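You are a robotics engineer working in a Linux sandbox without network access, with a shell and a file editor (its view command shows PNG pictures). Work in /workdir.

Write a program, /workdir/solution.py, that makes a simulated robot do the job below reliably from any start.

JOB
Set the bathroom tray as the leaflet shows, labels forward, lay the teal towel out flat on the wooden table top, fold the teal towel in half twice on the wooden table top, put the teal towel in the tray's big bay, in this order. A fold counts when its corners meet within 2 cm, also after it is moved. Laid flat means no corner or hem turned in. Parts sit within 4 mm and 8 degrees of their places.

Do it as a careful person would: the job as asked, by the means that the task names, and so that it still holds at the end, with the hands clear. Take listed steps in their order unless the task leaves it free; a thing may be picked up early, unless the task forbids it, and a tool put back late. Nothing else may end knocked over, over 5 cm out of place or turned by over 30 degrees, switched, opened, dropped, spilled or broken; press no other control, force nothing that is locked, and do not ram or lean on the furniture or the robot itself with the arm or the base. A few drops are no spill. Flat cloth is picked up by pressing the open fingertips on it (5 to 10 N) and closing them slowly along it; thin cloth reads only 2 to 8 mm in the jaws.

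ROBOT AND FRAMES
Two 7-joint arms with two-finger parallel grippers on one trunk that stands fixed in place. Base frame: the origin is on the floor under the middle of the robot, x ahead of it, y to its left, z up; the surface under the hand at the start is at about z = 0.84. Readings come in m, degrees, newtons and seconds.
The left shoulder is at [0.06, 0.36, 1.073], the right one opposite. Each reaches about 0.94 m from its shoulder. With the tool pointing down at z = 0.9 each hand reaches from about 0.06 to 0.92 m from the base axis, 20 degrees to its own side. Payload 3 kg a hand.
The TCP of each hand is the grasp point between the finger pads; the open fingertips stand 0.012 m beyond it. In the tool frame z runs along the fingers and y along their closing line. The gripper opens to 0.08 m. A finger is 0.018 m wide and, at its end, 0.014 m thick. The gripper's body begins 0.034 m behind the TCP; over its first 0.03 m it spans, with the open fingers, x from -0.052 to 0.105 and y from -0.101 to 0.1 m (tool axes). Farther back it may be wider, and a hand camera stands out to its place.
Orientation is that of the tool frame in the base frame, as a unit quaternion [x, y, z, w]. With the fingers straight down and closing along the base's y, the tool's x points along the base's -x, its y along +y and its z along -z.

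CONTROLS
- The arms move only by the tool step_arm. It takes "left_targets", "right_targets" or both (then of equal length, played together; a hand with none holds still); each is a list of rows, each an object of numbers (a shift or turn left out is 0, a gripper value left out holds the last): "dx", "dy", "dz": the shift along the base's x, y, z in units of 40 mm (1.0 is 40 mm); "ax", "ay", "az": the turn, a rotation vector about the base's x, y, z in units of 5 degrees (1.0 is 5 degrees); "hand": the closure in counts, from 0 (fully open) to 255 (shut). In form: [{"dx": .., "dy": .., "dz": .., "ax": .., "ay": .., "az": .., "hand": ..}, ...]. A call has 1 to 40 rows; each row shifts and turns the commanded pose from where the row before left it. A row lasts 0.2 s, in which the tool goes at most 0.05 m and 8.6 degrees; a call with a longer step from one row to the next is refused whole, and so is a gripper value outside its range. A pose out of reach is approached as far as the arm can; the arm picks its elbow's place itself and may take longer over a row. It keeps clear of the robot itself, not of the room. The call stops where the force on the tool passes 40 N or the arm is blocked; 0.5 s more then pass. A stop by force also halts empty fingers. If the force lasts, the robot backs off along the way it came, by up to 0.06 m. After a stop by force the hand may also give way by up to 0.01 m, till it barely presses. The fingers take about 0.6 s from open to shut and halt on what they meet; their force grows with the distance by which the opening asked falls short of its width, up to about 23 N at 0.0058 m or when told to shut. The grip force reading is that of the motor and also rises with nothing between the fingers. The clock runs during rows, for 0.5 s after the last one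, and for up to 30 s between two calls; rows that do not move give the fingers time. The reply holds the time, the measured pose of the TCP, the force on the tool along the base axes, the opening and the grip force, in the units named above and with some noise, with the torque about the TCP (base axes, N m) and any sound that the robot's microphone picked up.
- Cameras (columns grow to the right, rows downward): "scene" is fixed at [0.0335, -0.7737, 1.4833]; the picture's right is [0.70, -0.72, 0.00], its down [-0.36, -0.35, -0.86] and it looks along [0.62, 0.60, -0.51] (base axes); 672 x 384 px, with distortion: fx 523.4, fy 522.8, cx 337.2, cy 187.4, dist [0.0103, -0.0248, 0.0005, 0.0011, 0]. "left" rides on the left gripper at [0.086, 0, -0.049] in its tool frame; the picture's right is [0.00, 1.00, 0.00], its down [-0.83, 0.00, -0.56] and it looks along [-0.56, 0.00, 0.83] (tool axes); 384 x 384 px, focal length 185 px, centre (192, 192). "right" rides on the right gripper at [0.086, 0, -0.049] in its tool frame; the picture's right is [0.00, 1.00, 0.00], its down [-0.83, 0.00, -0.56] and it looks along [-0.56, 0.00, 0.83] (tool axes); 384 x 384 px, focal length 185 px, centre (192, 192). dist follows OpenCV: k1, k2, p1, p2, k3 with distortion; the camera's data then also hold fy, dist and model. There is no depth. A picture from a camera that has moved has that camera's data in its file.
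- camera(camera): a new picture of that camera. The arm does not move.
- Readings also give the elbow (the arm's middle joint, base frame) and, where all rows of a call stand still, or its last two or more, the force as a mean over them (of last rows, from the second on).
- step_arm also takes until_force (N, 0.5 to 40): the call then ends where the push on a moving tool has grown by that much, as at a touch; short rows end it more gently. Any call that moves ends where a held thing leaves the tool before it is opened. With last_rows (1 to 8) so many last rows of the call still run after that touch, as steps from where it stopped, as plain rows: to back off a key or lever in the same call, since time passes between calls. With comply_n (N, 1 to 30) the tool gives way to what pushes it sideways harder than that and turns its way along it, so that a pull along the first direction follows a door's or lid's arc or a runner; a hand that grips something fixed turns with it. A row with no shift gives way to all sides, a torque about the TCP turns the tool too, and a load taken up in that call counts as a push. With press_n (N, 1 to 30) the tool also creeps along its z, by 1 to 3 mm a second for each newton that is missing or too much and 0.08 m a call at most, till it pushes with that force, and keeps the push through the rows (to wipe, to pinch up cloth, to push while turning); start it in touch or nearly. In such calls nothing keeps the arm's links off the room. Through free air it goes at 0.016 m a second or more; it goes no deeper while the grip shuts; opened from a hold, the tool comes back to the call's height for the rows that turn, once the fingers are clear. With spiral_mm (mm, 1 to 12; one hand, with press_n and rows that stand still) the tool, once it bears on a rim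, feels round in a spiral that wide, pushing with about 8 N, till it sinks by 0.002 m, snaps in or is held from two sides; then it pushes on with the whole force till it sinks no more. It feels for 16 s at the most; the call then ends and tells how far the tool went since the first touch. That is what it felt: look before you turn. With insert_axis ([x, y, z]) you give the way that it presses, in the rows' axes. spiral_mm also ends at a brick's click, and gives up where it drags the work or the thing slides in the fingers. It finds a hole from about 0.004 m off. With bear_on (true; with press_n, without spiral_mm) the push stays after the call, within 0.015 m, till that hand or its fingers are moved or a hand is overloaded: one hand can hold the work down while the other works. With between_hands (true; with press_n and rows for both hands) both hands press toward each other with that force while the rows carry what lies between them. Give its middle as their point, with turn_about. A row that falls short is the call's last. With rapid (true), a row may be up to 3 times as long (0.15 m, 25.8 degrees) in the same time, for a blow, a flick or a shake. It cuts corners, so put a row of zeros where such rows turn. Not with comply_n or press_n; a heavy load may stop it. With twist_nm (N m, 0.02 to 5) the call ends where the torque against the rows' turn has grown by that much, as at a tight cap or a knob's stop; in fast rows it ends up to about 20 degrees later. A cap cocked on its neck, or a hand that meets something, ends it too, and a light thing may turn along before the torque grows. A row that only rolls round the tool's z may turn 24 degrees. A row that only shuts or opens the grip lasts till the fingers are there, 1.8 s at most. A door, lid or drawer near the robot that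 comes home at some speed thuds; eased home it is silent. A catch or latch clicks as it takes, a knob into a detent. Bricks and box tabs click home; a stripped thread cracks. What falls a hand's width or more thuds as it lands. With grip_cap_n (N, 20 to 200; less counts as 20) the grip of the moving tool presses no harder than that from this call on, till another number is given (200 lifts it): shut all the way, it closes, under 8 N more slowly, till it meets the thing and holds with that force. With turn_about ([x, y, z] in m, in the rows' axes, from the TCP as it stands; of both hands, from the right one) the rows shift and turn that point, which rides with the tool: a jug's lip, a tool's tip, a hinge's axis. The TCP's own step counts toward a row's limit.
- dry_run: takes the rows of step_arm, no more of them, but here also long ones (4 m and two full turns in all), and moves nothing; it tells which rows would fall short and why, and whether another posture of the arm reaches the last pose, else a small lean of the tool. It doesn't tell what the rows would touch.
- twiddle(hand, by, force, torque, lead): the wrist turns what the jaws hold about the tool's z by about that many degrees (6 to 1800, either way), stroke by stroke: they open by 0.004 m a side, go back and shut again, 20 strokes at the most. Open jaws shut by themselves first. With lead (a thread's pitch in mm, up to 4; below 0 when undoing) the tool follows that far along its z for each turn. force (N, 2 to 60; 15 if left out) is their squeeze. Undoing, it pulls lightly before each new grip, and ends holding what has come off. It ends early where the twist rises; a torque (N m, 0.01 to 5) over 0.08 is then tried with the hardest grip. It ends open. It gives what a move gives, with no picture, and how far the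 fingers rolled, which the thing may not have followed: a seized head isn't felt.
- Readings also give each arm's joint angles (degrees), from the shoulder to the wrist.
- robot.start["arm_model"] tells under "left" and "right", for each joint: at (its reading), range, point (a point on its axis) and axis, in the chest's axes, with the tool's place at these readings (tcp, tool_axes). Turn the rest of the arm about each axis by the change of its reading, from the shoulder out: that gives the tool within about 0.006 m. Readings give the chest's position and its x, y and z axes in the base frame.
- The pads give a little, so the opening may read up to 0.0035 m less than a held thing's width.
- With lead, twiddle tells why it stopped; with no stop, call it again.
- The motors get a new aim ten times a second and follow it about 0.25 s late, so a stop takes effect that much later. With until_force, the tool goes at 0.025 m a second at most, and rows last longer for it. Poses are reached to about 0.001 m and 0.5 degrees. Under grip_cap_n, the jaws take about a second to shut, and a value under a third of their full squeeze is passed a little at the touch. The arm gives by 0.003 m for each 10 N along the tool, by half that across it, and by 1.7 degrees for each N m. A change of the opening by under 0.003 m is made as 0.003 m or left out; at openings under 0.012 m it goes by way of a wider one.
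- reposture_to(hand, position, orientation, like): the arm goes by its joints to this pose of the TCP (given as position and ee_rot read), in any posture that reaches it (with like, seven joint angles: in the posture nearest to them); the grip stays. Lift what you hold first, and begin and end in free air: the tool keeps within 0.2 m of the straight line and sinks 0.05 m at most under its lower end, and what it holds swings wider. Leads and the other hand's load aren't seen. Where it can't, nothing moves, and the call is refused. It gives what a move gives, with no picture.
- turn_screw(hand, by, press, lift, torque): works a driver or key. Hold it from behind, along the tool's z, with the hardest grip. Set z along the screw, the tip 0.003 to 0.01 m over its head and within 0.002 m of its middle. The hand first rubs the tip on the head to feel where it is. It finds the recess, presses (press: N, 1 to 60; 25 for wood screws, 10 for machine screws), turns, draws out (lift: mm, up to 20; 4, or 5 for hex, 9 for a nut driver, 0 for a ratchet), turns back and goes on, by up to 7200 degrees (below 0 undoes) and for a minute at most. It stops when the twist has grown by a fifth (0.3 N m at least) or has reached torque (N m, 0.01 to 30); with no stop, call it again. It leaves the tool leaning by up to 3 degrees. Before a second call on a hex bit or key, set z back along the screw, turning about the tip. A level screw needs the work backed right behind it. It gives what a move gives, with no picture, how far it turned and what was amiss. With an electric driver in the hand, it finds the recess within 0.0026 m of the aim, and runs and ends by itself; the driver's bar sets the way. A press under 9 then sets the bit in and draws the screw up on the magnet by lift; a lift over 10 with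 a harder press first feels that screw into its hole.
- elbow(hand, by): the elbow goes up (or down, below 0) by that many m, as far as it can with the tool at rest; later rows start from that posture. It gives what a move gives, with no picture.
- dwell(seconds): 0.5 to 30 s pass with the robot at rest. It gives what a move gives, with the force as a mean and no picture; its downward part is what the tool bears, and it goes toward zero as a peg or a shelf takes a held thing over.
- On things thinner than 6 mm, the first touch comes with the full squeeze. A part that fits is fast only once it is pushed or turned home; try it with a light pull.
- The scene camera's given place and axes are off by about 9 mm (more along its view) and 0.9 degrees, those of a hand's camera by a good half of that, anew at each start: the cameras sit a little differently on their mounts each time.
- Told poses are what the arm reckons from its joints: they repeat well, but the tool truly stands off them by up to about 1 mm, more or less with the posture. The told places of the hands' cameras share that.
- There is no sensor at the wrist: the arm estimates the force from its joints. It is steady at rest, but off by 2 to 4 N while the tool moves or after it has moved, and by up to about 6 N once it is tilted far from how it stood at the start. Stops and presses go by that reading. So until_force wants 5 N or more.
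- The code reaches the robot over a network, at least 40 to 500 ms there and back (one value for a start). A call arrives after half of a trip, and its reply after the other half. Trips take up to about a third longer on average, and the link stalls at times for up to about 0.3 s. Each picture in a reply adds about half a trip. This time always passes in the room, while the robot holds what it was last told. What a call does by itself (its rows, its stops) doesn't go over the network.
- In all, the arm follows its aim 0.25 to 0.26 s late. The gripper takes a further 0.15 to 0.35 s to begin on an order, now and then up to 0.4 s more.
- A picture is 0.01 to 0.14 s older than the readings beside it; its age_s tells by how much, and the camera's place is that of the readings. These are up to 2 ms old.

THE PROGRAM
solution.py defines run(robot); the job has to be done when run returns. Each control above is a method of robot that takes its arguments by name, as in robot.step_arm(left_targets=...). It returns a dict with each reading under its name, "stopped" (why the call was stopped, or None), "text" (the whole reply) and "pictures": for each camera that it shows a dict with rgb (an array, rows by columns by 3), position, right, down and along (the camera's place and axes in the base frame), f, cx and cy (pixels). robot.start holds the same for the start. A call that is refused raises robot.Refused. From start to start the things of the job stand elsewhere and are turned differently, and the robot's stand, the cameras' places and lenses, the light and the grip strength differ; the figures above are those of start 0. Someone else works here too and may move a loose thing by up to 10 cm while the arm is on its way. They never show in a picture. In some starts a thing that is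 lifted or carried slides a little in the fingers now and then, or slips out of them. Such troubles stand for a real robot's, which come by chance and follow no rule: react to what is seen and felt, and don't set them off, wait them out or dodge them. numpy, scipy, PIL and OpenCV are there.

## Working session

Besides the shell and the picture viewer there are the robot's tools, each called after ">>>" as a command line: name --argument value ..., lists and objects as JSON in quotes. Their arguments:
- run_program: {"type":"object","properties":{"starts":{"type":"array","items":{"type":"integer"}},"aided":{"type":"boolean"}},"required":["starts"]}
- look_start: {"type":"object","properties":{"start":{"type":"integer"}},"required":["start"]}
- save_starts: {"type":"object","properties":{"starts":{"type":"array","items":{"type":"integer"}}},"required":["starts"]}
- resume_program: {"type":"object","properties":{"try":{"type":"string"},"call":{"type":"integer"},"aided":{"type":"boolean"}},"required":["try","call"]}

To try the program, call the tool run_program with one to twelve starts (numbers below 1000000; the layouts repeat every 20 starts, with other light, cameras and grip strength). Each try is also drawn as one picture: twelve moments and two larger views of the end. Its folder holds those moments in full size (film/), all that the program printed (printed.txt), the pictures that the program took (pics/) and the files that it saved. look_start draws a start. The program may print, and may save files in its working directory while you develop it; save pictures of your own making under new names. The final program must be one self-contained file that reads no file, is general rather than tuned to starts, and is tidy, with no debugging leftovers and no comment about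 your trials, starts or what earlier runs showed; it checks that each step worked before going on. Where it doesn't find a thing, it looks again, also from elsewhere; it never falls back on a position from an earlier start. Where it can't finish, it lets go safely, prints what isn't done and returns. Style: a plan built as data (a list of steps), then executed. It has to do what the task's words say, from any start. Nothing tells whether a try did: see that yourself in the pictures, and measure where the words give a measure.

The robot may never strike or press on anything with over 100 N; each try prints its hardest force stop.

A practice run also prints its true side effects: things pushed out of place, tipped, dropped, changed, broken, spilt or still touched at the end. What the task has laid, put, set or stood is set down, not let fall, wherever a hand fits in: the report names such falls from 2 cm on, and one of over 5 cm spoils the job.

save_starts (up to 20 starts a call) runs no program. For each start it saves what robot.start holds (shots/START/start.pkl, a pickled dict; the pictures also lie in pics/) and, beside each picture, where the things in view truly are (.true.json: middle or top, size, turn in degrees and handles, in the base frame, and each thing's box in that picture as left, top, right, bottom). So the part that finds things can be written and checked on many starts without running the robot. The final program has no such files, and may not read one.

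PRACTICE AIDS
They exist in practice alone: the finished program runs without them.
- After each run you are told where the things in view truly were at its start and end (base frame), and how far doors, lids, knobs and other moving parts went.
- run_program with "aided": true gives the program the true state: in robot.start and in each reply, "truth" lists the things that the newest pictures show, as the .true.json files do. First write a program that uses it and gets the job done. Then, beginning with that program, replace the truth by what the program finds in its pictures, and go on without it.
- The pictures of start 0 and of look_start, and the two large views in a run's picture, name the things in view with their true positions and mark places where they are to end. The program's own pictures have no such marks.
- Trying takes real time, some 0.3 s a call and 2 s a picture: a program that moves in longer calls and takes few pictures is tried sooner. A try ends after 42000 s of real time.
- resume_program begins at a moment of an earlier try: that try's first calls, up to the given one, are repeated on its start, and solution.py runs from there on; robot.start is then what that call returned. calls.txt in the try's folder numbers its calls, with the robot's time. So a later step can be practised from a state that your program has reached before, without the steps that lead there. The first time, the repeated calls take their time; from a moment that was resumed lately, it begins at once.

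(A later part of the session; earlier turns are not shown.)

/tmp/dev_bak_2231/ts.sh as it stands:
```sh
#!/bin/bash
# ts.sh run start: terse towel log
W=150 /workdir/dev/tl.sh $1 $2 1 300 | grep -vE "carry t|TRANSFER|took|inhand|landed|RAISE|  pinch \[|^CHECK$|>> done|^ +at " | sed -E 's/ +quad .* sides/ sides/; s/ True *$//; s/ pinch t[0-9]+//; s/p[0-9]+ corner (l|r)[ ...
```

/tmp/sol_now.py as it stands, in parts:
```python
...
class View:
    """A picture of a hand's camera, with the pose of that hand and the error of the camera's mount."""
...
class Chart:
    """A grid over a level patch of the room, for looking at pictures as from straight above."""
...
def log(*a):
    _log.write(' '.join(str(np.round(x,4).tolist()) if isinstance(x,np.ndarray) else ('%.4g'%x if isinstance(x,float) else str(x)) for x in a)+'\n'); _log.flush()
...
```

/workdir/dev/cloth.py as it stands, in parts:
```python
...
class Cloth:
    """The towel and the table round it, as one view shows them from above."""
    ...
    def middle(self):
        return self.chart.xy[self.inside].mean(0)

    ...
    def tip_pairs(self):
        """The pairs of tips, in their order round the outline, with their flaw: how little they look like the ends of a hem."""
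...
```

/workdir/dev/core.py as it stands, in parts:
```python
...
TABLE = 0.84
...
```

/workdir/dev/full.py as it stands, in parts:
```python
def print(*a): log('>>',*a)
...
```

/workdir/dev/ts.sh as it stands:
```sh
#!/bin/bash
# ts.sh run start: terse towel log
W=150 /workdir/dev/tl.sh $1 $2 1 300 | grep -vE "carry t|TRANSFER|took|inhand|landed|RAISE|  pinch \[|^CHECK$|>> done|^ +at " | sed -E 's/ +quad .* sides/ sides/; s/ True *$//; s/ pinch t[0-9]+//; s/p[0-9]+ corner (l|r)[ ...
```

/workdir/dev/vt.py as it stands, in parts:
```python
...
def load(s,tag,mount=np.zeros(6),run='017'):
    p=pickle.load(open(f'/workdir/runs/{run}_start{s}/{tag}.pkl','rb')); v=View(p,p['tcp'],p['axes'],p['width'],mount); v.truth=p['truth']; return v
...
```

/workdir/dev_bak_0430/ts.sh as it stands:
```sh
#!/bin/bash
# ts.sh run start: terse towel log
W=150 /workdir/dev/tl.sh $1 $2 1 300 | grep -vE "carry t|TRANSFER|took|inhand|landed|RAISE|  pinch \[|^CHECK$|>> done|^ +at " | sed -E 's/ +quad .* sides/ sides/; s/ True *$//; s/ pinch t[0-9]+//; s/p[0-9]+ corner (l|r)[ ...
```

```bash
cd /workdir; cat dev/tray.py
```

```text
REST = {"left": pose((0.34, 0.50), 1.18, -10.0), "right": pose((0.34, -0.50), 1.18, 10.0)}
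LOOK_DOWN = (-34.0, 0.0)
# From where each camera looks at the tray: the TCP's place in the tray's frame, its height and its yaw.
TRAY_VIEWS = {"left": (((-0.04, 0.0), 1.08, 0.0), ((0.0, 0.03), 1.10, -100.0), ((0.03, -0.06), 1.10, -185.0)),
              "right": (((-0.03, -0.05), 1.09, 10.0), ((0.02, -0.06), 1.10, 130.0), ((-0.05, 0.05), 1.04, 80.0))}
# The yaws and heights from which the left camera faces the two edges of a label that is turned forward.
LABEL_VIEWS = ((65.0, 1.0), (-60.0, 1.08))
CARRY_GAP = 0.013
ASKEW_DOUBT = 0.12
RIGHTING_PITCHES = (0, 20, -20, 45, -45, -60, 68)
# The places of a three-cornered lattice round a seat, the nearest first.
NUDGES = np.array(sorted((a * towards(0.0) + b * towards(60.0) for a in range(-3, 4) for b in range(-3, 4)), key=np.linalg.norm)[1:37])


class Eyes:
    """Takes pictures with the hands' cameras and keeps what is known of the errors of their mounts."""

    def __init__(self, arms):
        self.arms = arms
        self.mounts = {}

    def look(self, hand):
        picture = self.arms.call("camera", camera=hand)["pictures"][hand]
        return View(picture, self.arms.now[hand + "_position"], self.arms.axes(hand), self.arms.width(hand),
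                    self.mounts.get(hand, np.zeros(6)))


@dataclass
class Hold:
    """A pose in which a hand holds a part, with the room that it takes and the loose parts that are in its way."""
    pose: np.ndarray
    sweep: np.ndarray
    blockers: list
    cost: float

    @property
    def burden(self):
        return self.cost + 3.0 * len(self.blockers)


@dataclass
class Transfer:
    """How a hand takes a part at one place and sets it down at another."""
    hand: str
    part: Part
    goal: np.ndarray
    take: Hold
    put: Hold
    cost: float
    slides: bool = False

    @property
    def blockers(self):
        return [part for part in PARTS if part in self.take.blockers + self.put.blockers]


def backed(p, distance=None):
    """The pose, drawn back along the fingers; by default till they are clear of what they held."""
    if distance is None:
        distance = 0.04 if np.linalg.norm(p[4:]) > 10.0 else 0.075
    return shifted(p, *(-tool_axes(p)[:, 2] * distance))


def leaned_with(hand, p, place):
    """The pose of a hand that holds an upright part, when the part lies askew at this place instead."""
    turn = leaning(place[4:])
    return pose_of(place[:3] + turn @ (p[:3] - place[:3]), turn @ tool_axes(p), easy_yaw(hand, place, p[3]))


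def part_block(part, place):
    if is_askew(place):
        frame = np.r_[place[:3], heading(place[4:])]
        corners = local(np.vstack(part.solids(place)), frame)
        low, size = corners.min(0), np.ptp(corners, axis=0)
        return block((*placed(np.array([low + size * (0.5, 0.5, 0.0)]), frame)[0], frame[3]), size, 0.005)
    return block(place, part.size, 0.005 if part.kind == "bar" else part.size[0] / 2)


class TraySetter:
    """Finds the tray and the parts, and sets each part into its seat."""

    def __init__(self, arms, eyes):
        self.arms, self.eyes = arms, eyes
        self.tray = self.first_tray = None
        self.places = {}
        self.unsure = set()
        self.busy = "right"
        self.way_back = []
        self.checked = False

    # What is where

    def on_tray(self, place):
        return np.r_[placed(np.array([place[:3]], float), self.tray)[0], place[3] + self.tray[3]]

    def seat(self, part):
        return self.on_tray(part.seat)

    def is_on_strip(self, place):
        return local(place[:3], self.tray)[0, 1] > 0.06

    def ground(self, xy):
        return TABLE + TRAY_FLOOR * (depth_inside(TRAY_OUTLINE, local(np.r_[xy[:2], 0.0], self.tray)[0]) > 0.0)

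    def floor_under(self, part, xy):
        return self.seat(part)[2] if np.linalg.norm(xy[:2] - self.seat(part)[:2]) < 0.012 else self.ground(xy)

    def knows_all(self):
        return len(self.places) == len(PARTS)

    def is_seated(self, part, closely=False):
        """Whether the part sits as the job asks; or closely, with room left for errors of sight."""
        if is_askew(self.places[part]):
            return False
        error = self.places[part] - self.seat(part)
        turn = {"bottle": wrap(error[3]), "bar": wrap(error[3], 180.0)}.get(part.kind, 0.0)
        if closely:
            return np.linalg.norm(error[:3]) < (0.003 if part is SOAP else 0.0045) and abs(turn) <= 4.5
        return np.linalg.norm(error[:3]) < (0.004 if part is SOAP else 0.0055) and abs(turn) <= 7.0

    def blocks(self, without=(), tray=True):
        if self.tray is None:
            return []
        blocks = [block((*placed(np.array([at]), self.first_tray)[0], self.first_tray[3]), size, rounding)
                  for at, size, rounding in KEEP_OUT]
        blocks += [block(self.on_tray((*at, 0.0)), size) for at, size in TRAY_BLOCKS if tray]
        return blocks + [part_block(part, place) for part, place in self.places.items() if part not in without]

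    def hidden(self, views, part, place=None):
        """For each view, the pixels of the other parts that may hide this one or be taken for it."""
        def matters(view, other, there):
            if place is None or other.colour == part.colour:
                return True
            nearer = np.linalg.norm((there - view.origin[[0, 1, 2, 2]])[:2]) < np.linalg.norm(place[:2] - view.origin[:2])
            return there[2] > place[2] + 0.002 or nearer and there[2] + other.height > place[2] + 0.4 * part.height + 0.015

        return [view.mask(*(corners for other, there in self.places.items() if other is not part and matters(view, other, there)
                            for corners in other.solids(there))) for view in views]

    def fits(self, views, part, places, window):
        """For each rough place: the part's likeness there, the sharpness of its edges, its fitted place and what hides it."""
        for place in places:
            place = np.r_[place[:2], self.floor_under(part, place), place[3]]
            hidden = self.hidden(views, part, place)
            place, sharpness = fit_part(views, part, place, hidden, window)
            yield likeness(views, part, place, hidden), sharpness, place, hidden

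    def adopt(self, views, part, fits, turn=None):
        """Takes the best fit for the part's place, if it is good enough. A label that is not seen keeps the given turn."""
        fits = [fit for fit in fits if fit[0] > 0.4 and fit[0] + fit[1] > 1.35]
        if not fits:
            return False
        place, hidden = max(fits, key=lambda fit: fit[0] + fit[1])[2:]
        if is_askew(place) and part.kind != "bar":
            place[3] = heading(place[4:])
        elif part.kind == "bottle":
            facing, seen = label_heading(views, part, place, hidden)
            place[3] = facing if seen or turn is None else turn
            for hole in map(self.seat, (ORANGE, GREEN, PINK)):
                if np.linalg.norm(place[:2] - hole[:2]) < 0.008:
                    place[:2] = hole[:2]
        self.places[part] = place
        return True

    def locate(self, views, part, near, window=0.003):
        """Looks for the part within a window round this place; tells whether it was found."""
        return self.adopt(views, part, self.fits(views, part, [near], window), near[3])

    def search(self, views, part, last):
        """Looks for the part all over and where it last was, and askew too if it may have fallen; tells whether it was found."""
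        chart, hidden = Chart(self.tray[:2] + (-0.19, -0.42), self.tray[:2] + (0.26, 0.2), 0.002), self.hidden(views, part)
        fits = list(self.fits(views, part, spot_part(views, part, chart, TABLE + 0.003, hidden), 0.012))
        if last is not None:
            fits += self.fits(views, part, [last], 0.003)
        if last is not None or all(like < 0.6 for like, *_ in fits):
            for place in spot_askew(views, part, chart, hidden):
                place, sharpness = fit_askew(views, part, place, hidden)
                if np.linalg.norm(place[4:]) > 12.0 or place[2] - self.floor_under(part, place) > 0.012:
                    fits.append((likeness(views, part, place, hidden), sharpness - ASKEW_DOUBT, place, hidden))
        return self.adopt(views, part, fits)

    def confirm(self, hand, part):
        """Looks for the part at its known place, from where the hand is."""
        from_above = np.linalg.norm(self.arms.pose(hand)[4:]) < 15.0
        return self.locate([self.eyes.look(hand)], part, self.places[part], 0.012 if from_above else 0.003)

    # Moving about

    def use(self, hand):
        """Gets the other hand out of the way."""
        self.rest(other_than(hand))
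        self.busy = hand

    def rest(self, hand):
        if self.arms.miss(hand, REST[hand])[0] > 0.01:
            self.go(hand, REST[hand], 0.08)
        self.arms.straighten(hand, ELBOW_UP)

    def park(self):
        for hand in (self.busy, other_than(self.busy)):
            self.rest(hand)

    def go(self, hand, goal, opening):
        way = route(hand, self.arms.pose(hand), goal, hand_points(max(opening, self.arms.width(hand))), self.blocks())
        if way is None:
            raise Setback(f"the {hand} hand has no free way")
        self.arms.travel({hand: way}, opening=opening, rest=1)
        self.arms.check(hand, goal)

    def view_tray(self, hand):
        """Pictures of the tray from several sides; they give its place and the error of this camera's mount."""
        self.use(hand)
        views, known = [], self.tray
        if hand == "left":
            for xy in ((0.50, 0.06), (0.50, -0.15), (0.50, 0.27)):
                self.go(hand, in_reach(hand, pose(xy if self.tray is None else self.tray[:2] - (0.0, 0.05), 1.17, 0.0, LOOK_DOWN)), 0.08)
                views = [self.eyes.look(hand)]
                tray = spot_tray(views[0])
                if tray is not None:
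                    break
            else:
                raise Setback("the tray was not found")
            self.tray = tray
            self.first_tray = tray if self.first_tray is None else self.first_tray
        for xy, z, yaw in TRAY_VIEWS[hand]:
            at = self.on_tray((*xy, 0.0, yaw))
            self.go(hand, in_reach(hand, pose(at, z, at[3])), 0.08)
            views.append(self.eyes.look(hand))
        if hand in self.eyes.mounts:
            tray = fit_tray(views, self.tray)[0]
            moved = np.linalg.norm((tray - known)[:2]) > 0.002 or abs(tray[3] - known[3]) > 0.8
            self.tray = tray if moved else known
            return views
        tray, mount, met = fit_tray(views, self.tray, np.zeros(6))
        if met < 0.6:
            raise Setback("the tray's holes were not made out")
        self.tray, self.eyes.mounts[hand] = tray, mount
        if np.linalg.norm(tray[:2] - self.first_tray[:2]) < 0.02:
            self.first_tray = tray
        return views

    def survey(self):
        """Finds the tray and all the parts; those that stood on the tray are first sought where it has taken them."""
        before = self.tray
        views, known = self.view_tray("left"), self.places
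        for place in known.values():
            on_tray = local(place[:3], before)[0]
            if depth_inside(TRAY_OUTLINE, on_tray) > 0.0:
                place[:4] = self.on_tray((*on_tray, place[3] - before[3]))
        covered = [part for part, top in ((DISH, SOAP), (MUG, COVER)) if top in known and self.is_seated(top)]
        self.places = {part: known[part] for part in covered}
        try:
            for part in PARTS:
                if part in known and part not in (*covered, *self.unsure):
                    self.locate(views, part, known[part])
            for part in PARTS:
                if part not in self.places and not self.search(views, part, known.get(part)):
                    raise Setback(f"the {part.name} was not found")
        finally:
            self.places = known | self.places
        self.unsure = {part for part, place in self.places.items() if is_askew(place)}

    # Planning

    def holds(self, hand, part, place, pitch, offsets, on_top=False):
        """The holds on the part at this place, by their yaw against its turn; on its top, the fingers are shut."""
        under = [other for other, there in self.places.items() if np.linalg.norm(there[:2] - place[:2]) < 0.01]
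        loose = [other for other in self.places if other not in (part, *under) and not self.is_on_strip(self.places[other])]
        fixed = self.blocks((part, *loose, *under), tray=not self.is_on_strip(place) or pitch != 0 or is_askew(place))
        points, found = hand_points(0.0) if on_top else hand_points(part.held, part.opening), {}
        z = place[2] + (part.top + FINGERTIP if on_top else part.grip)
        for offset in offsets:
            yaw = easy_yaw(hand, place, place[3] + offset)
            p = pose(place[:2] - 0.004 * int(pitch / 41) * towards(yaw), z, yaw, pitch * towards(yaw))
            if is_askew(place):
                p = leaned_with(hand, p, place)
            way = [p, (p + backed(p)) / 2, backed(p), shifted(p, dz=0.034)]
            if np.linalg.norm(p[4:]) > 72.0 or not all(reachable(hand, q) for q in way):
                continue
            sweep = np.vstack([q[:3] + points @ tool_axes(q).T for q in way])
            if sweep[:, 2].min() < self.ground(p) + 0.001:
                continue
            rooms = {other: clearance(sweep, [part_block(other, self.places[other])]) for other in loose}
            blockers = [other for other in loose if rooms[other] < 0.004]
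            room = min([clearance(sweep, fixed)] + [rooms[other] for other in loose if other not in blockers])
            if room >= 0.003:
                bend, turn = wrist_angles(hand, p)
                strain = abs(turn + 45.0) / 400 + max(abs(turn + 45.0) - 135.0, 0.0) / 20 + max(24.0 - bend, 0.0) / 12
                lean = np.linalg.norm(p[4:]) / 60 + 4.0 * abs(tool_axes(p)[2, 1])
                found[offset] = Hold(p, sweep, blockers, 4e4 * max(0.012 - room, 0.0) ** 2 + strain + lean)
        return found

    def plan(self, part, goal, hands, pitches=(0,), any_turn=False):
        """The best transfer of the part to the goal, or None."""
        place, options = self.places[part], []
        for (rank, hand), pitch in itertools.product(enumerate(hands), pitches):
            takes = self.holds(hand, part, place, pitch, part.offsets(15))
            puts = self.holds(hand, part, goal, pitch, part.offsets(15) if takes else ())
            for (offset, take), (other, put) in itertools.product(takes.items(), puts.items()):
                turn = put.pose[3] - take.pose[3]
                cost = take.cost + put.cost + 1.0 * rank + 3.0 * len({*take.blockers, *put.blockers})
                cost += (abs(turn) + abs(take.pose[3] - self.arms.pose(hand)[3])) / 300
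                if part.kind == "bottle":
                    cost += abs(abs(wrap(offset - 180)) - 45) / 120 + abs(wrap(other - offset)) / 10
                if any_turn or part.kind != "bottle" or other == offset:
                    options.append(Transfer(hand, part, goal if is_askew(place) else np.r_[goal[:3], place[3] + turn], take, put, cost))
        return min(options, key=lambda option: option.cost, default=None)

    def onward(self, part):
        """The transfer that takes the part toward its seat.

        The scale leaves no room over the far holes: a bottle goes into the near hole first, and on with the hand leaning."""
        if part.kind != "bottle":
            return self.plan(part, self.seat(part), ("right", "left"))
        place, near_hole = self.places[part], self.seat(PINK)
        pitches = (0, 25, 35, 40, 45, 50) if self.is_on_strip(place) else (0,)
        if self.is_on_strip(place) and abs(wrap(place[3] - near_hole[3])) < 20.0:
            transfer = self.plan(part, self.seat(part), HANDS, pitches)
            if transfer:
                return transfer
        if any(other is not part and np.linalg.norm(there[:2] - near_hole[:2]) < 0.01 for other, there in self.places.items()):
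            raise Setback(f"the {part.name} cannot be brought to its hole any more")
        return self.plan(part, near_hole, HANDS, pitches, any_turn=True)

    def aside(self, part, needs=()):
        """A transfer of the part to a spot in or beside the bay where it is clear of the first need, and of the others if it can be."""
        others = [part_block(other, there) for other, there in self.places.items() if other is not part]
        spots = []
        for x, y in itertools.product(np.linspace(-0.09, 0.09, 7), (-0.19, *np.linspace(-0.10, 0.01, 5))):
            spot = self.on_tray((x, y, TRAY_FLOOR * (y > -0.15), part.seat[3]))
            rooms = [min(clearance(hold.sweep, [part_block(part, spot)]) for hold in (need.take, need.put)) for need in needs]
            elbow_room = clearance(placed(solid((part.outline, 0.01), (part.outline / 3, 0.01)), spot), others)
            if all(room >= 0.012 for room in rooms[:1]) and elbow_room >= 0.008:
                cost = 2.0 * sum(room < 0.012 for room in rooms) + 2.5 * (y < -0.15) - 80 * elbow_room
                spots.append((cost + 4 * np.linalg.norm(spot[:2] - self.places[part][:2]), x, y, spot))
        hands = sorted(HANDS, key=lambda hand: hand != self.busy)
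        pitches, count = (RIGHTING_PITCHES, 10) if is_askew(self.places[part]) else ((0,), 6)
        options = [(cost + transfer.cost, k, transfer) for k, (cost, _, _, spot) in enumerate(sorted(spots)[:count])
                   if (transfer := self.plan(part, spot, hands, pitches, any_turn=True))]
        return min(options)[2] if options else None

    def lay_out(self, part):
        """A transfer of a tall part that has tipped to the open table, where it lies with room to be stood up, or None."""
        others, options = self.blocks([part]), []
        for x, angle in itertools.product((-0.05, 0.0, 0.05) if part.is_tall else (), (0.0, 180.0)):
            foot = np.r_[(x, -0.205) + part.height / 2 * towards(angle), part.size[0] / 2, angle]
            goal = np.r_[self.on_tray(foot), 90.0 * towards(self.tray[3] + angle)]
            if clearance(np.vstack(part.solids(goal)), others) >= 0.012:
                options.append(self.plan(part, goal, HANDS, (-90, -70, 70, 90), any_turn=True))
        return min(filter(None, options), key=lambda option: option.cost, default=None)

    def slide(self, part):
        """A slide under shut fingertips that frees a flat or tipped part from beside a wall, or None."""
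        place, options, blocks = self.places[part], [], self.blocks([part])
        if part.is_tall and not is_askew(place):
            return None
        hand = min(HANDS, key=lambda hand: hand != self.busy)
        body = placed(solid(*((part.outline, z) for z in np.linspace(0.002, min(part.height, 0.075), 5))), place)
        rise = part.size[0] / 2 if part.is_tall else part.top - part.height / 2
        under_tips = np.r_[placed(np.array([[0.0, 0.0, part.height / 2]]), place)[0] + (0.0, 0.0, rise - part.top), place[3]]
        takes = self.holds(hand, part, under_tips, 0, range(0, 360, 30), on_top=True)
        for distance, angle in itertools.product((0.015, 0.03, 0.045), range(0, 360, 45)):
            shift = np.r_[distance * towards(self.tray[3] + angle), 0.0, 0.0]
            if clearance(body + shift[:3] / 2, blocks) < 0.001 or clearance(body + shift[:3], blocks) < 0.002:
                continue
            goal = np.r_[place[:4] + shift, place[4:]] if part.is_tall else np.r_[place[:2] + shift[:2], self.ground(place), place[3]]
            gain = min((grip.burden + 20 * distance for pitch in ((-90, 90) if part.is_tall else (0,))
                        for grip in self.holds(hand, part, goal, pitch, part.offsets(180 if part.is_tall else 45)).values()),
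                       default=30.0 - 100 * distance)
            for offset, put in self.holds(hand, part, under_tips + shift, 0, takes, on_top=True).items():
                options.append(Transfer(hand, part, goal, takes[offset], put, takes[offset].burden + put.burden + gain, slides=True))
        return min(options, key=lambda option: option.cost, default=None)

    def unblocked(self, transfer, later):
        """The transfer, or the one that first takes out of its way what is in it; None if that cannot be done."""
        for _ in range(3):
            if transfer is None or not transfer.blockers:
                return transfer
            blocker = transfer.blockers[0]
            transfer = self.aside(blocker, [transfer, *later]) or self.slide(blocker)
        return None

    def next_transfer(self, part):
        """What to move next so that the part gets into its seat: what has tipped, the part itself, or what is in the way."""
        tipped = [other for other in PARTS if is_askew(self.places[other])]
        later = [transfer for other in (DISH, SOAP)
                 if not (other in (part, *tipped) or self.is_seated(other)) and (transfer := self.onward(other))]
        part, means = (tipped[0], (self.aside, self.lay_out, self.slide)) if tipped else (part, (self.onward, self.aside, self.slide))
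        for plan in means:
            if transfer := self.unblocked(plan(part), later):
                return transfer
        raise Setback(f"no grip on the {part.name} was found")

    def way(self, transfer, take, put):
        """The poses by which the part, held at the first pose, comes to just over the second, or None."""
        part, place = transfer.part, self.places[transfer.part]
        start, over = (shifted(p, *(placed(np.array([[0.0, 0.0, part.sink * self.is_on_strip(at)]]), at)[0] - at[:3] + (0.0, 0.0, CARRY_GAP)))
                       for p, at in ((take, place), (put, transfer.goal)))
        if self.is_on_strip(place) and self.is_on_strip(transfer.goal):
            return [start, over]
        load = placed(solid(*((part.outline[::2], z) for z in (0.0, min(part.height, 0.07)))), place) - take[:3]
        stops = np.array([self.on_tray((x, y, 0.0, 0.0))[:2] for x in np.linspace(-0.135, 0.135, 7) for y in (0.08, 0.02, -0.045, -0.11)])
        points, blocks = np.vstack([hand_points(part.held), load @ tool_axes(take)]), self.blocks([part])
        if is_askew(place):
            load, blocks = None, [*blocks, block(self.on_tray((0.0, 0.0, -0.1, 0.0)), (2.0, 2.0, 0.1 + TRAY_FLOOR))]
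        way = route(transfer.hand, start, shifted(over, dz=0.004), points, blocks, load, stops)
        return way and [start, *way, over]

    # Doing

    def approach(self, wanted):
        """Brings a hand over what is to be moved next and makes sure of its place from there."""
        transfer, surveyed = self.next_transfer(wanted), False
        for _ in range(6):
            hand, part = transfer.hand, transfer.part
            if hand not in self.eyes.mounts:
                self.view_tray(hand)
            self.use(hand)
            self.go(hand, backed(transfer.take.pose), part.opening)
            if is_askew(self.places[part]):
                return transfer
            lost = not (self.confirm(hand, part) or surveyed)
            if lost:
                surveyed = True
                self.survey()
            before, transfer = transfer, self.next_transfer(wanted)
            change = transfer.take.pose - before.take.pose
            if not lost and (transfer.hand, transfer.part) == (hand, part) and np.linalg.norm(change[:3]) < 0.012 and np.abs(change[3:]).max() < 35:
                return transfer
        raise Setback(f"the place of the {wanted.name} stays in doubt")

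    def take(self, transfer):
        hand, part, at = transfer.hand, transfer.part, transfer.take.pose
        self.arms.move({hand: [backed(at, 0.04), backed(at, 0.028)]}, step=0.03)
        if self.arms.touch({hand: at}, 8):
            raise Setback(f"the fingers met something at the {part.name}")
        self.arms.grip([hand], [(part.opening + 2 * part.held) / 3, 0.0])
        if abs(self.arms.width(hand) - part.held) > 0.005:
            raise Setback(f"the {part.name} is not in the fingers")

    def carry(self, transfer):
        """Takes the part to just over its goal and returns the pose at which it will stand there."""
        hand, part, held_at = transfer.hand, transfer.part, self.arms.pose(transfer.hand)
        error = held_at - transfer.take.pose
        put = shifted(transfer.put.pose, *(error[:2] @ towards(held_at[3]) * towards(transfer.put.pose[3])), error[2])
        way = self.way(transfer, held_at, put)
        if way is None:
            raise Setback(f"the {part.name} has no free way")
        self.way_back = [held_at, *way]
        self.arms.move({hand: way}, step=0.03, rest=1)
        self.arms.check(hand, way[-1])
        return put

    def drag(self, transfer):
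        """Slides the part along under the shut fingertips."""
        hand, at = transfer.hand, transfer.take.pose
        self.arms.move({hand: shifted(at, dz=0.016)}, step=0.03, opening=0.0, rest=2)
        self.arms.touch({hand: shifted(at, dz=-0.005)}, 6)
        self.arms.move({hand: self.arms.pose(hand) + transfer.put.pose - at}, step=0.005, press_n=6)
        self.places[transfer.part] = transfer.goal
        self.arms.move({hand: backed(transfer.put.pose)}, step=0.03)
        self.arms.grip([hand], transfer.part.opening)

    def lower(self, hand, put, start):
        """Lowers the part from so high over the pose till it touches, and tells how high that was."""
        here = self.arms.pose(hand)
        self.arms.move({hand: [shifted(here, dz=put[2] + start - here[2]), shifted(put, dz=start)]}, step=0.012)
        self.arms.touch({hand: shifted(put, dz=-0.002)}, 6)
        return self.arms.pose(hand)[2] - put[2]

    def set_down(self, transfer, put):
        """Sets the part down. Where it meets the rim of its seat, it is tried a little to each side in turn."""
        hand, part = transfer.hand, transfer.part
        sink = part.sink * self.is_on_strip(transfer.goal)
        heights, nudges = [self.lower(hand, put, sink + CARRY_GAP)], iter(0.0014 * NUDGES if part is DISH else 0.0022 * NUDGES[:18])
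        start = heights[0] + 0.004 + sink * (sink < 0.015)
        while sink and min(heights) > 0.6 * sink and np.ptp(heights) < 0.6 * sink:
            nudge = next(nudges, None)
            if nudge is None:
                raise Setback(f"the {part.name} does not go into its place")
            heights.append(self.lower(hand, shifted(put, *nudge), start))
        if heights[-1] > heights[0]:
            self.lower(hand, put, start)
        self.arms.grip([hand], [part.held + 0.004, part.opening])
        self.places[part], self.way_back = transfer.goal, []
        self.arms.move({hand: backed(self.arms.pose(hand))}, step=0.03, rest=1)

    def inspect(self, hand, part):
        """Tells whether the part is found where it was set down."""
        place, views = self.places[part], []
        if part.kind != "bottle" or not self.is_on_strip(place):
            return self.confirm(hand, part)
        self.use("left")
        for yaw, z in sorted(LABEL_VIEWS, key=lambda view: abs(view[0] - self.arms.pose("left")[3])):
            yaw += self.tray[3]
            self.go("left", in_reach("left", pose(place[:2] - 0.05 * towards(yaw), z, yaw)), 0.08)
            views.append(self.eyes.look("left"))
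        return self.locate(views, part, place)

    def let_go(self):
        """After a setback: puts back what the hand still holds and draws the hand clear."""
        hand, way, self.way_back = self.busy, self.way_back, []
        if way and self.arms.width(hand) > 0.015:
            nearest = np.argmin([self.arms.miss(hand, p)[0] for p in way[1:]]) + 1
            self.arms.move({hand: way[nearest:0:-1]}, step=0.02)
            self.arms.touch({hand: way[0]}, 6)
        self.arms.grip([hand], min(max(self.arms.width(hand) + 0.012, 0.036), 0.08))
        if self.arms.pose(hand)[2] < 0.99:
            self.arms.move({hand: backed(self.arms.pose(hand))}, step=0.02, rest=1)

    def recover(self):
        self.let_go()
        self.survey()

    def set(self, part):
        """Sets the part into its seat."""
        for _ in range(8):
            if self.is_seated(part, closely=True):
                return
            transfer = self.approach(part)
            all_upright = not self.unsure
            self.unsure.add(transfer.part)
            if transfer.slides:
                self.drag(transfer)
            else:
                self.take(transfer)
                self.set_down(transfer, self.carry(transfer))
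            if all_upright and self.inspect(transfer.hand, transfer.part):
                self.unsure.clear()
            else:
                self.survey()

    def check(self, parts):
        """Looks the tray over, sets again what has left its seat and parks the hands."""
        self.survey()
        for part in parts:
            if not self.is_seated(part):
                self.set(part)
        if "right" not in self.eyes.mounts:
            self.view_tray("right")
        self.park()
        self.checked = all(map(self.is_seated, parts))
```

```bash
cd /workdir; dev/ts.sh 46 621 | cut -c1-900; ls runs/046_start621/ | head; cat dev/mock.py
```

```text
TAKE top (594 -169) (597 -594)| p2 tip (-2 2) true(-1 2)| p3 tip (6 14) true(5 7)| NOTE ['stopped in row 11 (left hand): the held thing left the tool'] w 0.0076 0.0099| held 0.0056 0.004
HANG_AND_LAY stretch True 0.3604| p4 look t553 (591 -588) (298 -571 848) (323 -159 844) (615 -181 846) 1| sides (417 295 410 293) bow 7 area 1216
FOLD_ONCE p5 tip (1 2) true(-1 1)| p6 tip (2 3) true(-1 -2)| held 0.0059 0.0059| p7 look t572 (596 -589) (595 -600 850) (617 -199 847) (614 -181 845) 0.51| sides (422 143 415 141) bow 5 area 593
FOLD_TWICE p8 tip (0 6) true(0 -1)| p8 hem (564 -181) shift -4| held 0.0076| p9 look t588 (597 -589) (596 -600 847) (600 -592 855) (603 -587 863) 0.26| sides (201 148 212 147) bow 6 area 301|[]|TAKE short (450 -392) (450 -600)| p10 tip (3 0) true(-144 198)| p11 tip (-1 10) true(-147 11)| held 0.0079 0.0053
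DRAG_OPEN NOTE ['stopped in row 14 (left hand): the held thing left the tool'] w 0 0.005|!! stopped in row 14 (left hand): the held thing left the tool
LET_GO NOTE ['left hand : row 2 (row 2: the arm is stretched; short by 0.041 m and 0.0 degrees)'] w 0.0498 0.005
TRAIL NOTE ['right hand : row 10 (row 10: the arm would meet the other arm; short by 0.028 m and 1.0 degrees)', 'stopped in row 10 (left hand): the force|!! stopped in row 10 (left hand): the force on the tool passed its limit at 51 N (hand on the other arm)
LET_GO NOTE ['left hand : row 1 (row 1: the arm is stretched; short by 0.037 m and 0.0 degrees)'] w 0.0498 0.005
TRAIL NOTE ['right hand : row 3 (row 3: the arm would meet the other arm; short by 0.019 m and 1.0 degrees)', 'stopped in row 4 (left hand): the force on|!! stopped in row 4 (left hand): the force on the tool passed its limit at 58 N (hand on the other arm)|['lay the towel flat']|
calls.txt
film
film.png
log.txt
p001.pkl
p002.pkl
p003.pkl
p004.pkl
p005.pkl
p006.pkl
"""smoke test: python3 dev/mock.py START  (kinematics only, start pictures and truth)"""
import sys,os,pickle,json,runpy,numpy as np
from scipy.spatial.transform import Rotation as Rot
S=int(sys.argv[1]); L=S%20
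class Mock:
    class Refused(Exception): pass
    def __init__(s):
        s.start=pickle.load(open(f'/workdir/shots/{L}/start.pkl','rb')); T={}
        for c in ['scene','right','left']:
            for t in json.load(open(f'/workdir/shots/{L}/pics/000_{c}.true.json'))['things']: T[t['name']]=t
        s.start['truth']=list(T.values()); s.d={k:v for k,v in s.start.items() if k!='pictures'}; s.d['text']=''
    def step_arm(s,**k):
        n=[len(k[h+'_targets']) for h in ('left','right') if h+'_targets' in k]; assert len(set(n))==1 and 1<=n[0]<=40
        for h in ('left','right'):
            for r in k.get(h+'_targets',[]):
                d=np.array([r.get(a,0) for a in ('dx','dy','dz')])*0.04; a=np.array([r.get(a,0) for a in ('ax','ay','az')])*5; m=3 if k.get('rapid') else 1
                assert np.linalg.norm(d)<=0.05*m+1e-9 and np.linalg.norm(a)<=8.6*m,(d,a); assert 0<=r.get('hand',0)<=255
                s.d[h+'_position']=list(np.array(s.d[h+'_position'])+d); s.d[h+'_ee_rot']=list((Rot.from_rotvec(np.radians(a))*Rot.from_quat(s.d[h+'_ee_rot'])).as_quat())
                p=s.d[h+'_position']; sg=1 if h=='left' else -1; q=list(s.d[h+'_joint angles']); q[6]+=sg*a[2]-sg*np.degrees(np.arctan2(p[1]-sg*.36,p[0]-.06)-np.arctan2(p[1]-d[1]-sg*.36,p[0]-d[0]-.06)); s.d[h+'_joint angles']=q
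                if not -209<q[6]<119: print('JOINT7',h,round(q[6]),np.round(p,2))
                if 'hand' in r: s.d[h+'_width']=max(s.least,0.08*(1-r['hand']/255))
        s.d['time']+=0.2*n[0]+0.5; return dict(s.d,pictures={})
    poly=None; least=0.0045
    def synth(s,h):
        import cv2
        R=Rot.from_quat(s.d[h+'_ee_rot']).as_matrix(); o=np.array(s.d[h+'_position'])+R@[.086,0,-.049]; A=[R@v for v in ([0,1,0],[-.829,0,-.559],[-.559,0,.829])]
        u,v=np.meshgrid((np.arange(384)-191.5)/185,(np.arange(384)-191.5)/185); r=u[...,None]*A[0]+v[...,None]*A[1]+A[2]; P=o+r*((0.844-o[2])/np.minimum(r[...,2:],-1e-3))
        im=np.zeros((384,384,3),np.uint8)+np.uint8([190,168,128]); im[P[...,0]<s.front]=(60,30,20); q=np.array(s.poly); ins=np.ones((384,384),bool)
        for a,b in zip(q,np.roll(q,-1,0)): ins&=(b[0]-a[0])*(P[...,1]-a[1])-(b[1]-a[1])*(P[...,0]-a[0])>0
        im[ins]=(40,130,115); return dict(pictures={h:dict(rgb=im,position=o,right=A[0],down=A[1],along=A[2],f=185,cx=192,cy=192)},truth=s.d['truth'],stopped=None,text='')
    def camera(s,camera): return s.synth(camera) if s.poly is not None and camera!='scene' else dict(pictures={camera:s.start['pictures'][camera]},truth=s.d['truth'],stopped=None,text='')
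    def __getattr__(s,n): return lambda **k: dict(s.d,pictures={})
os.makedirs(f'/tmp/m_start{S}',exist_ok=True); os.chdir(f'/tmp/m_start{S}'); open('log.txt','w')
m=Mock(); runpy.run_path('/workdir/solution.py')['run'](m); print('mock ok, sim time %.0f'%m.d['time'])
```

```bash
cd /workdir; cat dev/dbg.py dev/dbgt.py dev/e24.py dev/var.py dev/t_heap.py; grep -h "look t" -A1 runs/037_*/log.txt | grep quad | head -30 | cut -c1-170
```

```text
# ---- debugging only
import time, os, pickle, traceback
_log=open('log.txt','a'); _t0=time.time(); START=int(os.getcwd().split('start')[-1].split('_')[0])
def log(*a):
    _log.write(' '.join(str(np.round(x,4).tolist()) if isinstance(x,np.ndarray) else ('%.4g'%x if isinstance(x,float) else str(x)) for x in a)+'\n'); _log.flush()
STD=('position','ee_rot','ft_force','moment','width','gripper_force','joint angles','elbow','joints allow','chest','time','mean force','stops so far')
_call=Arms.call; TR={}; NP=[0]
def _dcall(s,control,**k):
    r=_call(s,control,**k)
    for t in r.get('truth') or []: TR[t['name']]=t
    if control!='camera':
        n=[l[:210] for l in r['text'].split('\n') if l and not any(x in l.split(':')[0] for x in STD)]
        n=[l for l in n if 'changed by as much as was asked' not in l]
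        if n: log('   NOTE',n,'w',r['left_width'],r['right_width'])
        for h in HANDS:
            q=r[h+'_joint angles']
            if h+'_targets' in k and (q[6]>116 or q[6]<-206): log('   JOINTS',h,q)
    return r
Arms.call=_dcall
def mm(c): return '('+' '.join('%d'%round(1000*x) for x in c)+')'
def towel(a,tag):
    t=TR['teal towel']
    log(tag,'t%.0f/%.0f'%(a.now['time'],time.time()-_t0),'w',a.width('left'),a.width('right'),' '.join(mm(c) for c in t['own_corners']),t['lies_open'],t['top_z'])
    return np.array(t['own_corners'])
def snap(a,tag,cam='scene'):
    p=a.call('camera',camera=cam)['pictures'][cam]; NP[0]+=1
    cv2.imwrite('s%02d_%s.png'%(NP[0],tag),p['rgb'][:,:,::-1]); return p
def guarded(f):
    def run(robot):
        for t in robot.start.get('truth') or []: TR[t['name']]=t
        a=Arms(robot)
        try: f(a)
        except Setback as e: log('SETBACK',e,[f.name+':%d'%f.lineno for f in traceback.extract_tb(e.__traceback__)][2:],a.pose('left'),a.pose('right')); snap(a,'fail')
        except Exception:
            log(traceback.format_exc())
            if 'm_start' in os.getcwd(): raise
    return run
NM=dict(zip(PARTS,['shampoo refill','shower gel refill','body lotion refill','tooth mug','lemon soap','china soap dish','mug cover']))
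_look=Eyes.look
def _dlook(s,hand):
    a=s.arms; p=a.call('camera',camera=hand)['pictures'][hand]; NP[0]+=1
    pickle.dump(dict(p,hand=hand,tcp=np.array(a.now[hand+'_position']),axes=a.axes(hand),width=a.width(hand),truth=dict(TR),mount=s.mounts.get(hand,np.zeros(6)),caller=traceback.extract_stack()[-2].name),open('p%03d.pkl'%NP[0],'wb'))
    return View(p,a.now[hand+'_position'],a.axes(hand),a.width(hand),s.mounts.get(hand,np.zeros(6)))
Eyes.look=_dlook
def tplace(part):
    t=TR.get(NM[part])
    if t is None: return np.full(4,np.nan)
    return np.r_[t['centre'][:2],t['centre'][2]-part.height/2,t['yaw']-90*(part.kind=='bottle')]
def terr(part,p):
    if is_askew(p):
        t=TR.get(NM[part],{}); return 'ASKEW %.0f to %.0f true %s err %s'%(np.linalg.norm(p[4:]),heading(-p[4:]),t.get('tilt'),mm(placed(np.array([[0,0,part.height/2]]),p)[0]-t.get('centre',0)))
    e=p-tplace(part)
    if np.isnan(e[0]): return ''
    return mm(e[:3])+(' %.0f'%wrap(e[3],360 if part.kind=='bottle' else 180) if part.kind in('bottle','bar') else '')+(' TILT%s'%TR[NM[part]]['tilt'] if TR[NM[part]].get('tilt') else '')
def wrapm(cls,name,after=None,before=None):
    f=getattr(cls,name)
    def g(s,*a,**k):
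        if before: before(s,*a,**k)
        r=f(s,*a,**k)
        if after: after(s,r,*a,**k)
        return r
    setattr(cls,name,g)
wrapm(TraySetter,'adopt',lambda s,r,views,part,*a: log(' p%d loc'%NP[0],part.name,terr(part,s.places[part]) if r else 'NOT FOUND'))
wrapm(TraySetter,'view_tray',lambda s,r,h: log('tray',h,s.tray,s.eyes.mounts[h]))
wrapm(TraySetter,'approach',lambda s,t,w: log('t%.0f'%s.arms.now['time'],'TRANSFER',t.hand,t.part.name,'cost %.1f'%t.cost,'yaw %.0f->%.0f lean %.0f'%(t.take.pose[3],t.put.pose[3],np.linalg.norm(t.take.pose[4:]))+(' then %.0f'%np.linalg.norm(t.put.pose[4:]) if is_askew(s.places[t.part]) else ''),'to',mm(local(t.goal[:3],s.tray)[0])))
wrapm(TraySetter,'take',lambda s,r,t: log('  took w',s.arms.width(t.hand),np.round((s.arms.pose(t.hand)-t.take.pose)*[1e3,1e3,1e3,1,1,1],1)))
0 and wrapm(TraySetter,'follow_tray',lambda s,r,v: log('  follow',np.round((s.tray-s._t)*[1e3,1e3,1e3,1],1)),lambda s,v: setattr(s,'_t',s.tray))
wrapm(TraySetter,'lower',lambda s,r,hand,put,st: log('  landed',np.round((put-s._put)[:2]*1e3,1),np.round(r*1e3,1)))
wrapm(TraySetter,'carry',lambda s,r,t: setattr(s,'_put',r))
wrapm(Arms,'straighten',lambda s,r,h,p: s._j!=s.now[h+'_joint angles'] and log('  straighten',h,s._j,s.now[h+'_joint angles']),lambda s,h,p: setattr(s,'_j',s.now[h+'_joint angles']))
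import re,glob,dataclasses
SRC=os.environ.get('SRC','/workdir/runs/037_start621/log.txt')
def restore(a):
    E=Eyes(a); T=TraySetter(a,E); W=TowelFolder(a,E,T); T.busy='right'
    for l in open(SRC):
        if l.startswith('tray '):
            h=l.split()[1]; t,m=[np.array(eval(x)) for x in re.findall(r'\[[^\]]*\]',l)]
            E.mounts[h]=m; T.tray=T.first_tray=t
        if ' front ' in l: W.front=float(l.split('front')[1].split()[0])
    T.places={p:T.seat(p) for p in PARTS}
    return E,T,W
def corners(a,tag,cam='scene'):
    snap(a,tag,cam); t=TR['teal towel']; C=np.array(t['own_corners']); log(tag,' '.join(mm(c) for c in C),'w',a.width('right'),'at',mm(a.pose('right')[:3]))
@guarded
def run(a):
    E,T,W=restore(a); log('CHECK'); VAR=eval(open('/workdir/dev/var.py').read()); globals().update(VAR)
    W.view=E.look('right'); tw(W,'look')
    W.fold_twice(); log(W.lies(PACKET))
    if VAR.get('SNAP'):
        wrapm(TowelFolder,'pinch',lambda s,r,*k: corners(a,'pinched','right'))
        wrapm(TowelFolder,'carry',lambda s,r,*k,**kw: corners(a,'carried','right'))
    W.stow(); log(W.lies_stowed()); log('END')
dict()
exec(open('/workdir/dev/vt.py').read()); exec(open('/workdir/dev/cloth.py').read())
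mm=lambda c:'('+' '.join('%d'%round(1000*x) for x in c)+')'
ims=[]
for s in STARTS:
  for tag in ('R3',):
    v=load(s,tag); C=np.array(v.truth['teal towel']['own_corners'])[:,:2]; xf=C[2,0]-0.009; yt=C[2,1]+0.212
    ch=Chart((xf-0.15,yt-0.65),(xf+0.45,yt+0.05),0.0015); c=Cloth(v,ch,TABLE+0.004)
    H=c.hems()
    print(s,'front %.0f'%((c.table_front()-xf)*1e3),c.is_whole,c.is_flat(),[(mm(k.xy-C[2]),round(k.flaw,1)) for k in c.corners()[:5]],[(mm(a.xy-C[2]),mm(b.xy-C[3]),l) for a,b,l in H[:2]])
    im=np.uint8(np.nan_to_num(ch.of(v,v.rgb,TABLE))[:,:,::-1]).copy(); im[~c.wood&~c.inside]//=2; im[c.inside&~ndimage.binary_erosion(c.inside)]=(0,0,255); ims.append(cv2.resize(im[::-1,::-1],None,fx=.7,fy=.7))
grid(ims,4)
    quad (293 -351) (404 -517) (568 -395) (550 -282) sides (200 204 114 267) bow 58 area 393 True front 0.272 side -0.139
    quad (298 -171) (300 -583) (594 -582) (593 -170) sides (412 295 411 296) bow 9 area 1215 True front 0.272 side -0.139
    quad (444 -167) (451 -584) (598 -589) (593 -177) sides (418 147 413 149) bow 8 area 591 True front 0.272 side -0.139
    quad (448 -386) (451 -587) (606 -590) (594 -384) sides (201 155 206 146) bow 5 area 306 True front 0.272 side -0.139
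    quad (374 53) (367 -104) (573 -115) (573 38) sides (156 206 153 199) bow 12 area 323 True front 0.272 side -0.139
    quad (394 -399) (507 -564) (668 -444) (653 -329) sides (200 201 116 269) bow 59 area 381 True front 0.371 side -0.188
    quad (365 -251) (499 -679) (639 -480) (512 -275) sides (449 244 242 149) bow 31 area 578 True front 0.371 side -0.188
    quad (530 -282) (509 -519) (666 -495) (656 -332) sides (237 158 164 135) bow 38 area 265 True front 0.371 side -0.188
    quad (558 -304) (516 -674) (617 -602) (595 -283) sides (372 123 320 43) bow 93 area 405 True front 0.371 side -0.188
    quad (459 -269) (602 -642) (694 -601) (704 -203) sides (400 101 398 254) bow 21 area 666 True front 0.371 side -0.188
    quad (296 -301) (407 -465) (570 -343) (553 -231) sides (198 203 113 266) bow 58 area 388 True front 0.273 side -0.090
    quad (325 -106) (302 -520) (597 -521) (596 -112) sides (415 295 409 272) bow 24 area 1160 True front 0.273 side -0.090
    quad (362 -149) (353 -494) (401 -574) (519 -116) sides (345 92 473 161) bow 54 area 579 True front 0.273 side -0.090
    quad (367 -237) (358 -407) (613 -547) (586 -113) sides (171 290 435 251) bow 70 area 583 True front 0.273 side -0.090
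    quad (305 -114) (300 -528) (595 -527) (592 -117) sides (414 295 411 287) bow 9 area 1200 True front 0.273 side -0.090
    quad (449 -119) (459 -534) (601 -533) (593 -119) sides (415 142 414 144) bow 6 area 587 True front 0.273 side -0.090
    quad (450 -336) (460 -538) (614 -532) (592 -325) sides (202 153 208 142) bow 4 area 304 True front 0.273 side -0.090
    quad (363 103) (346 -50) (550 -61) (550 93) sides (153 204 154 187) bow 7 area 315 True front 0.273 side -0.090
    quad (362 102) (347 -50) (550 -63) (550 93) sides (153 203 156 189) bow 7 area 314 True front 0.273 side -0.090
    quad (362 101) (346 -49) (550 -63) (551 92) sides (150 204 155 189) bow 8 area 314 True front 0.273 side -0.090
    quad (362 103) (347 -49) (550 -63) (550 94) sides (153 203 157 188) bow 8 area 314 True front 0.273 side -0.090
    quad (295 -403) (407 -566) (568 -446) (550 -334) sides (198 201 114 265) bow 57 area 385 True front 0.272 side -0.191
    quad (303 -197) (296 -612) (586 -609) (591 -221) sides (414 290 388 288) bow 12 area 1170 True front 0.272 side -0.191
    quad (301 -221) (301 -631) (594 -628) (591 -218) sides (410 293 410 290) bow 9 area 1201 True front 0.272 side -0.191
    quad (445 -218) (451 -635) (596 -635) (591 -222) sides (417 146 413 146) bow 7 area 584 True front 0.272 side -0.191
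    quad (449 -430) (450 -629) (595 -630) (591 -412) sides (198 145 218 143) bow 16 area 319 True front 0.272 side -0.191
    quad (447 -427) (450 -629) (593 -629) (592 -413) sides (202 144 216 146) bow 18 area 319 True front 0.272 side -0.191
    quad (447 -427) (450 -627) (595 -629) (592 -412) sides (201 145 217 146) bow 17 area 319 True front 0.272 side -0.191
    quad (448 -427) (450 -629) (594 -629) (592 -413) sides (202 144 216 145) bow 18 area 319 True front 0.272 side -0.191
    quad (414 -226) (298 -638) (416 -672) (543 -301) sides (427 123 391 149) bow 24 area 597 True front 0.272 side -0.191
```

```bash
cd /workdir; cat > dev/t_pairs.py <<'EOF'
import sys,re,glob,pickle
src=''.join(open('/workdir/dev/%s.py'%n).read() for n in 'core see find room tray cloth towel'.split()); exec(src)
mm=lambda c:'('+' '.join('%d'%round(1000*x) for x in c)+')'
for d in sorted(sum([glob.glob('/workdir/runs/0%s*'%a) for a in sys.argv[1:]],[])):
    L=open(d+'/log.txt').read().split('\n'); 
    for i,l in enumerate(L):
        if ' look t' in l and 'quad' in L[i+1]:
            n=int(l.split()[0][1:]); p=pickle.load(open(d+'/p%03d.pkl'%n,'rb')); v=View(p,p['tcp'],p['axes'],p['width'],p['mount'])
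            front,side=[float(x) for x in re.findall(r'front ([-\d.]+) side ([-\d.]+)',L[i+1])[0]]; x=front+.182
            c=Cloth(v,Chart((x-.3,side-.75),(x+.28,side+.22),.0015),TABLE+.004)
            if c.middle[1]>side-.03: continue
            P=[(f,a,b) for f,a,b in c.tip_pairs() if f<5.5 and np.linalg.norm(a.xy-b.xy)>.17][:3]
            print(d.split('/')[-1],n,'area %.0f'%(c.area*1e4),l.split()[-1],*['f%.1f c%.0f b%.0f'%(f,1e3*np.linalg.norm(a.xy-b.xy),1e3*((b.index-a.index)%len(c.outline)*.002-np.linalg.norm(a.xy-b.xy))) for f,a,b in P])
EOF
python3 dev/t_pairs.py 37 46 | cut -c1-150
```

```text
037_start621 65 area 418 0.35 f2.7 c269 b9 f4.7 c278 b28
037_start621 70 area 1215 0.99 f1.0 c412 b-2 f1.3 c296 b-4 f2.0 c296 b-6
037_start621 73 area 612 0.51 f1.4 c421 b-3 f2.1 c426 b-4 f5.4 c456 b110
037_start621 75 area 325 0.27 f3.7 c214 b-6 f4.1 c207 b-3 f5.0 c257 b95
037_start627 53 area 405 0.35 f2.9 c267 b11 f5.4 c277 b35
037_start627 59 area 598 0.49 f3.5 c248 b28 f4.4 c250 b2 f5.2 c364 b64
037_start627 64 area 282 0.25
037_start627 65 area 430 0.37 f2.9 c240 b4 f3.7 c412 b48 f4.9 c335 b5
037_start627 70 area 690 0.59 f1.4 c407 b-1 f3.6 c258 b6 f3.7 c404 b-0
037_start628 47 area 412 0.35 f2.8 c268 b10 f4.2 c278 b20
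037_start628 52 area 1160 0.97 f1.1 c415 b-1 f1.2 c295 b-1 f2.5 c412 b-8
037_start628 56 area 599 0.51 f3.4 c290 b52 f4.1 c278 b10 f4.8 c480 b24
037_start628 59 area 603 0.52 f3.2 c296 b-2 f5.0 c379 b73
037_start628 64 area 1200 0.99 f1.1 c414 b2 f1.1 c288 b-4 f1.3 c295 b-3
037_start628 67 area 609 0.52 f1.1 c420 b-2 f1.6 c423 b-3 f4.8 c442 b116
037_start628 69 area 322 0.27 f3.1 c215 b-5 f3.8 c208 b-2 f4.5 c263 b89
037_start636 41 area 410 0.35 f2.7 c267 b9 f4.4 c278 b22 f5.3 c183 b-1
037_start636 46 area 1170 0.97 f0.9 c290 b-4 f1.4 c413 b1 f1.9 c289 b3
037_start636 49 area 1200 1 f1.0 c409 b-3 f1.2 c294 b-2 f1.4 c291 b-1
037_start636 52 area 605 0.51 f1.9 c421 b-1 f2.0 c425 b-3 f5.3 c452 b110
037_start636 54 area 340 0.28 f4.1 c226 b2 f4.4 c268 b78 f4.4 c206 b-0
037_start636 56 area 340 0.28 f4.1 c224 b2 f4.3 c209 b-3 f4.5 c268 b84
037_start636 58 area 339 0.28 f3.9 c223 b3 f4.2 c207 b-3 f4.4 c267 b85
037_start636 60 area 340 0.28 f4.0 c223 b1 f4.2 c208 b-2 f4.4 c267 b87
037_start636 61 area 619 0.52 f3.0 c435 b-5 f4.9 c405 b17
037_start636 64 area 501 0.42 f1.5 c406 b2 f3.8 c422 b-0 f4.4 c424 b84
037_start636 69 area 492 0.42 f1.4 c411 b-3 f2.8 c406 b2 f4.5 c425 b89
046_start621 4 area 1217 1 f1.3 c417 b-1 f1.4 c297 b-3 f1.5 c409 b-3
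046_start621 7 area 614 0.51 f2.2 c422 b-6 f2.3 c429 b-7
046_start621 9 area 319 0.26 f3.9 c208 b-4 f4.3 c220 b-6 f4.7 c265 b85
```

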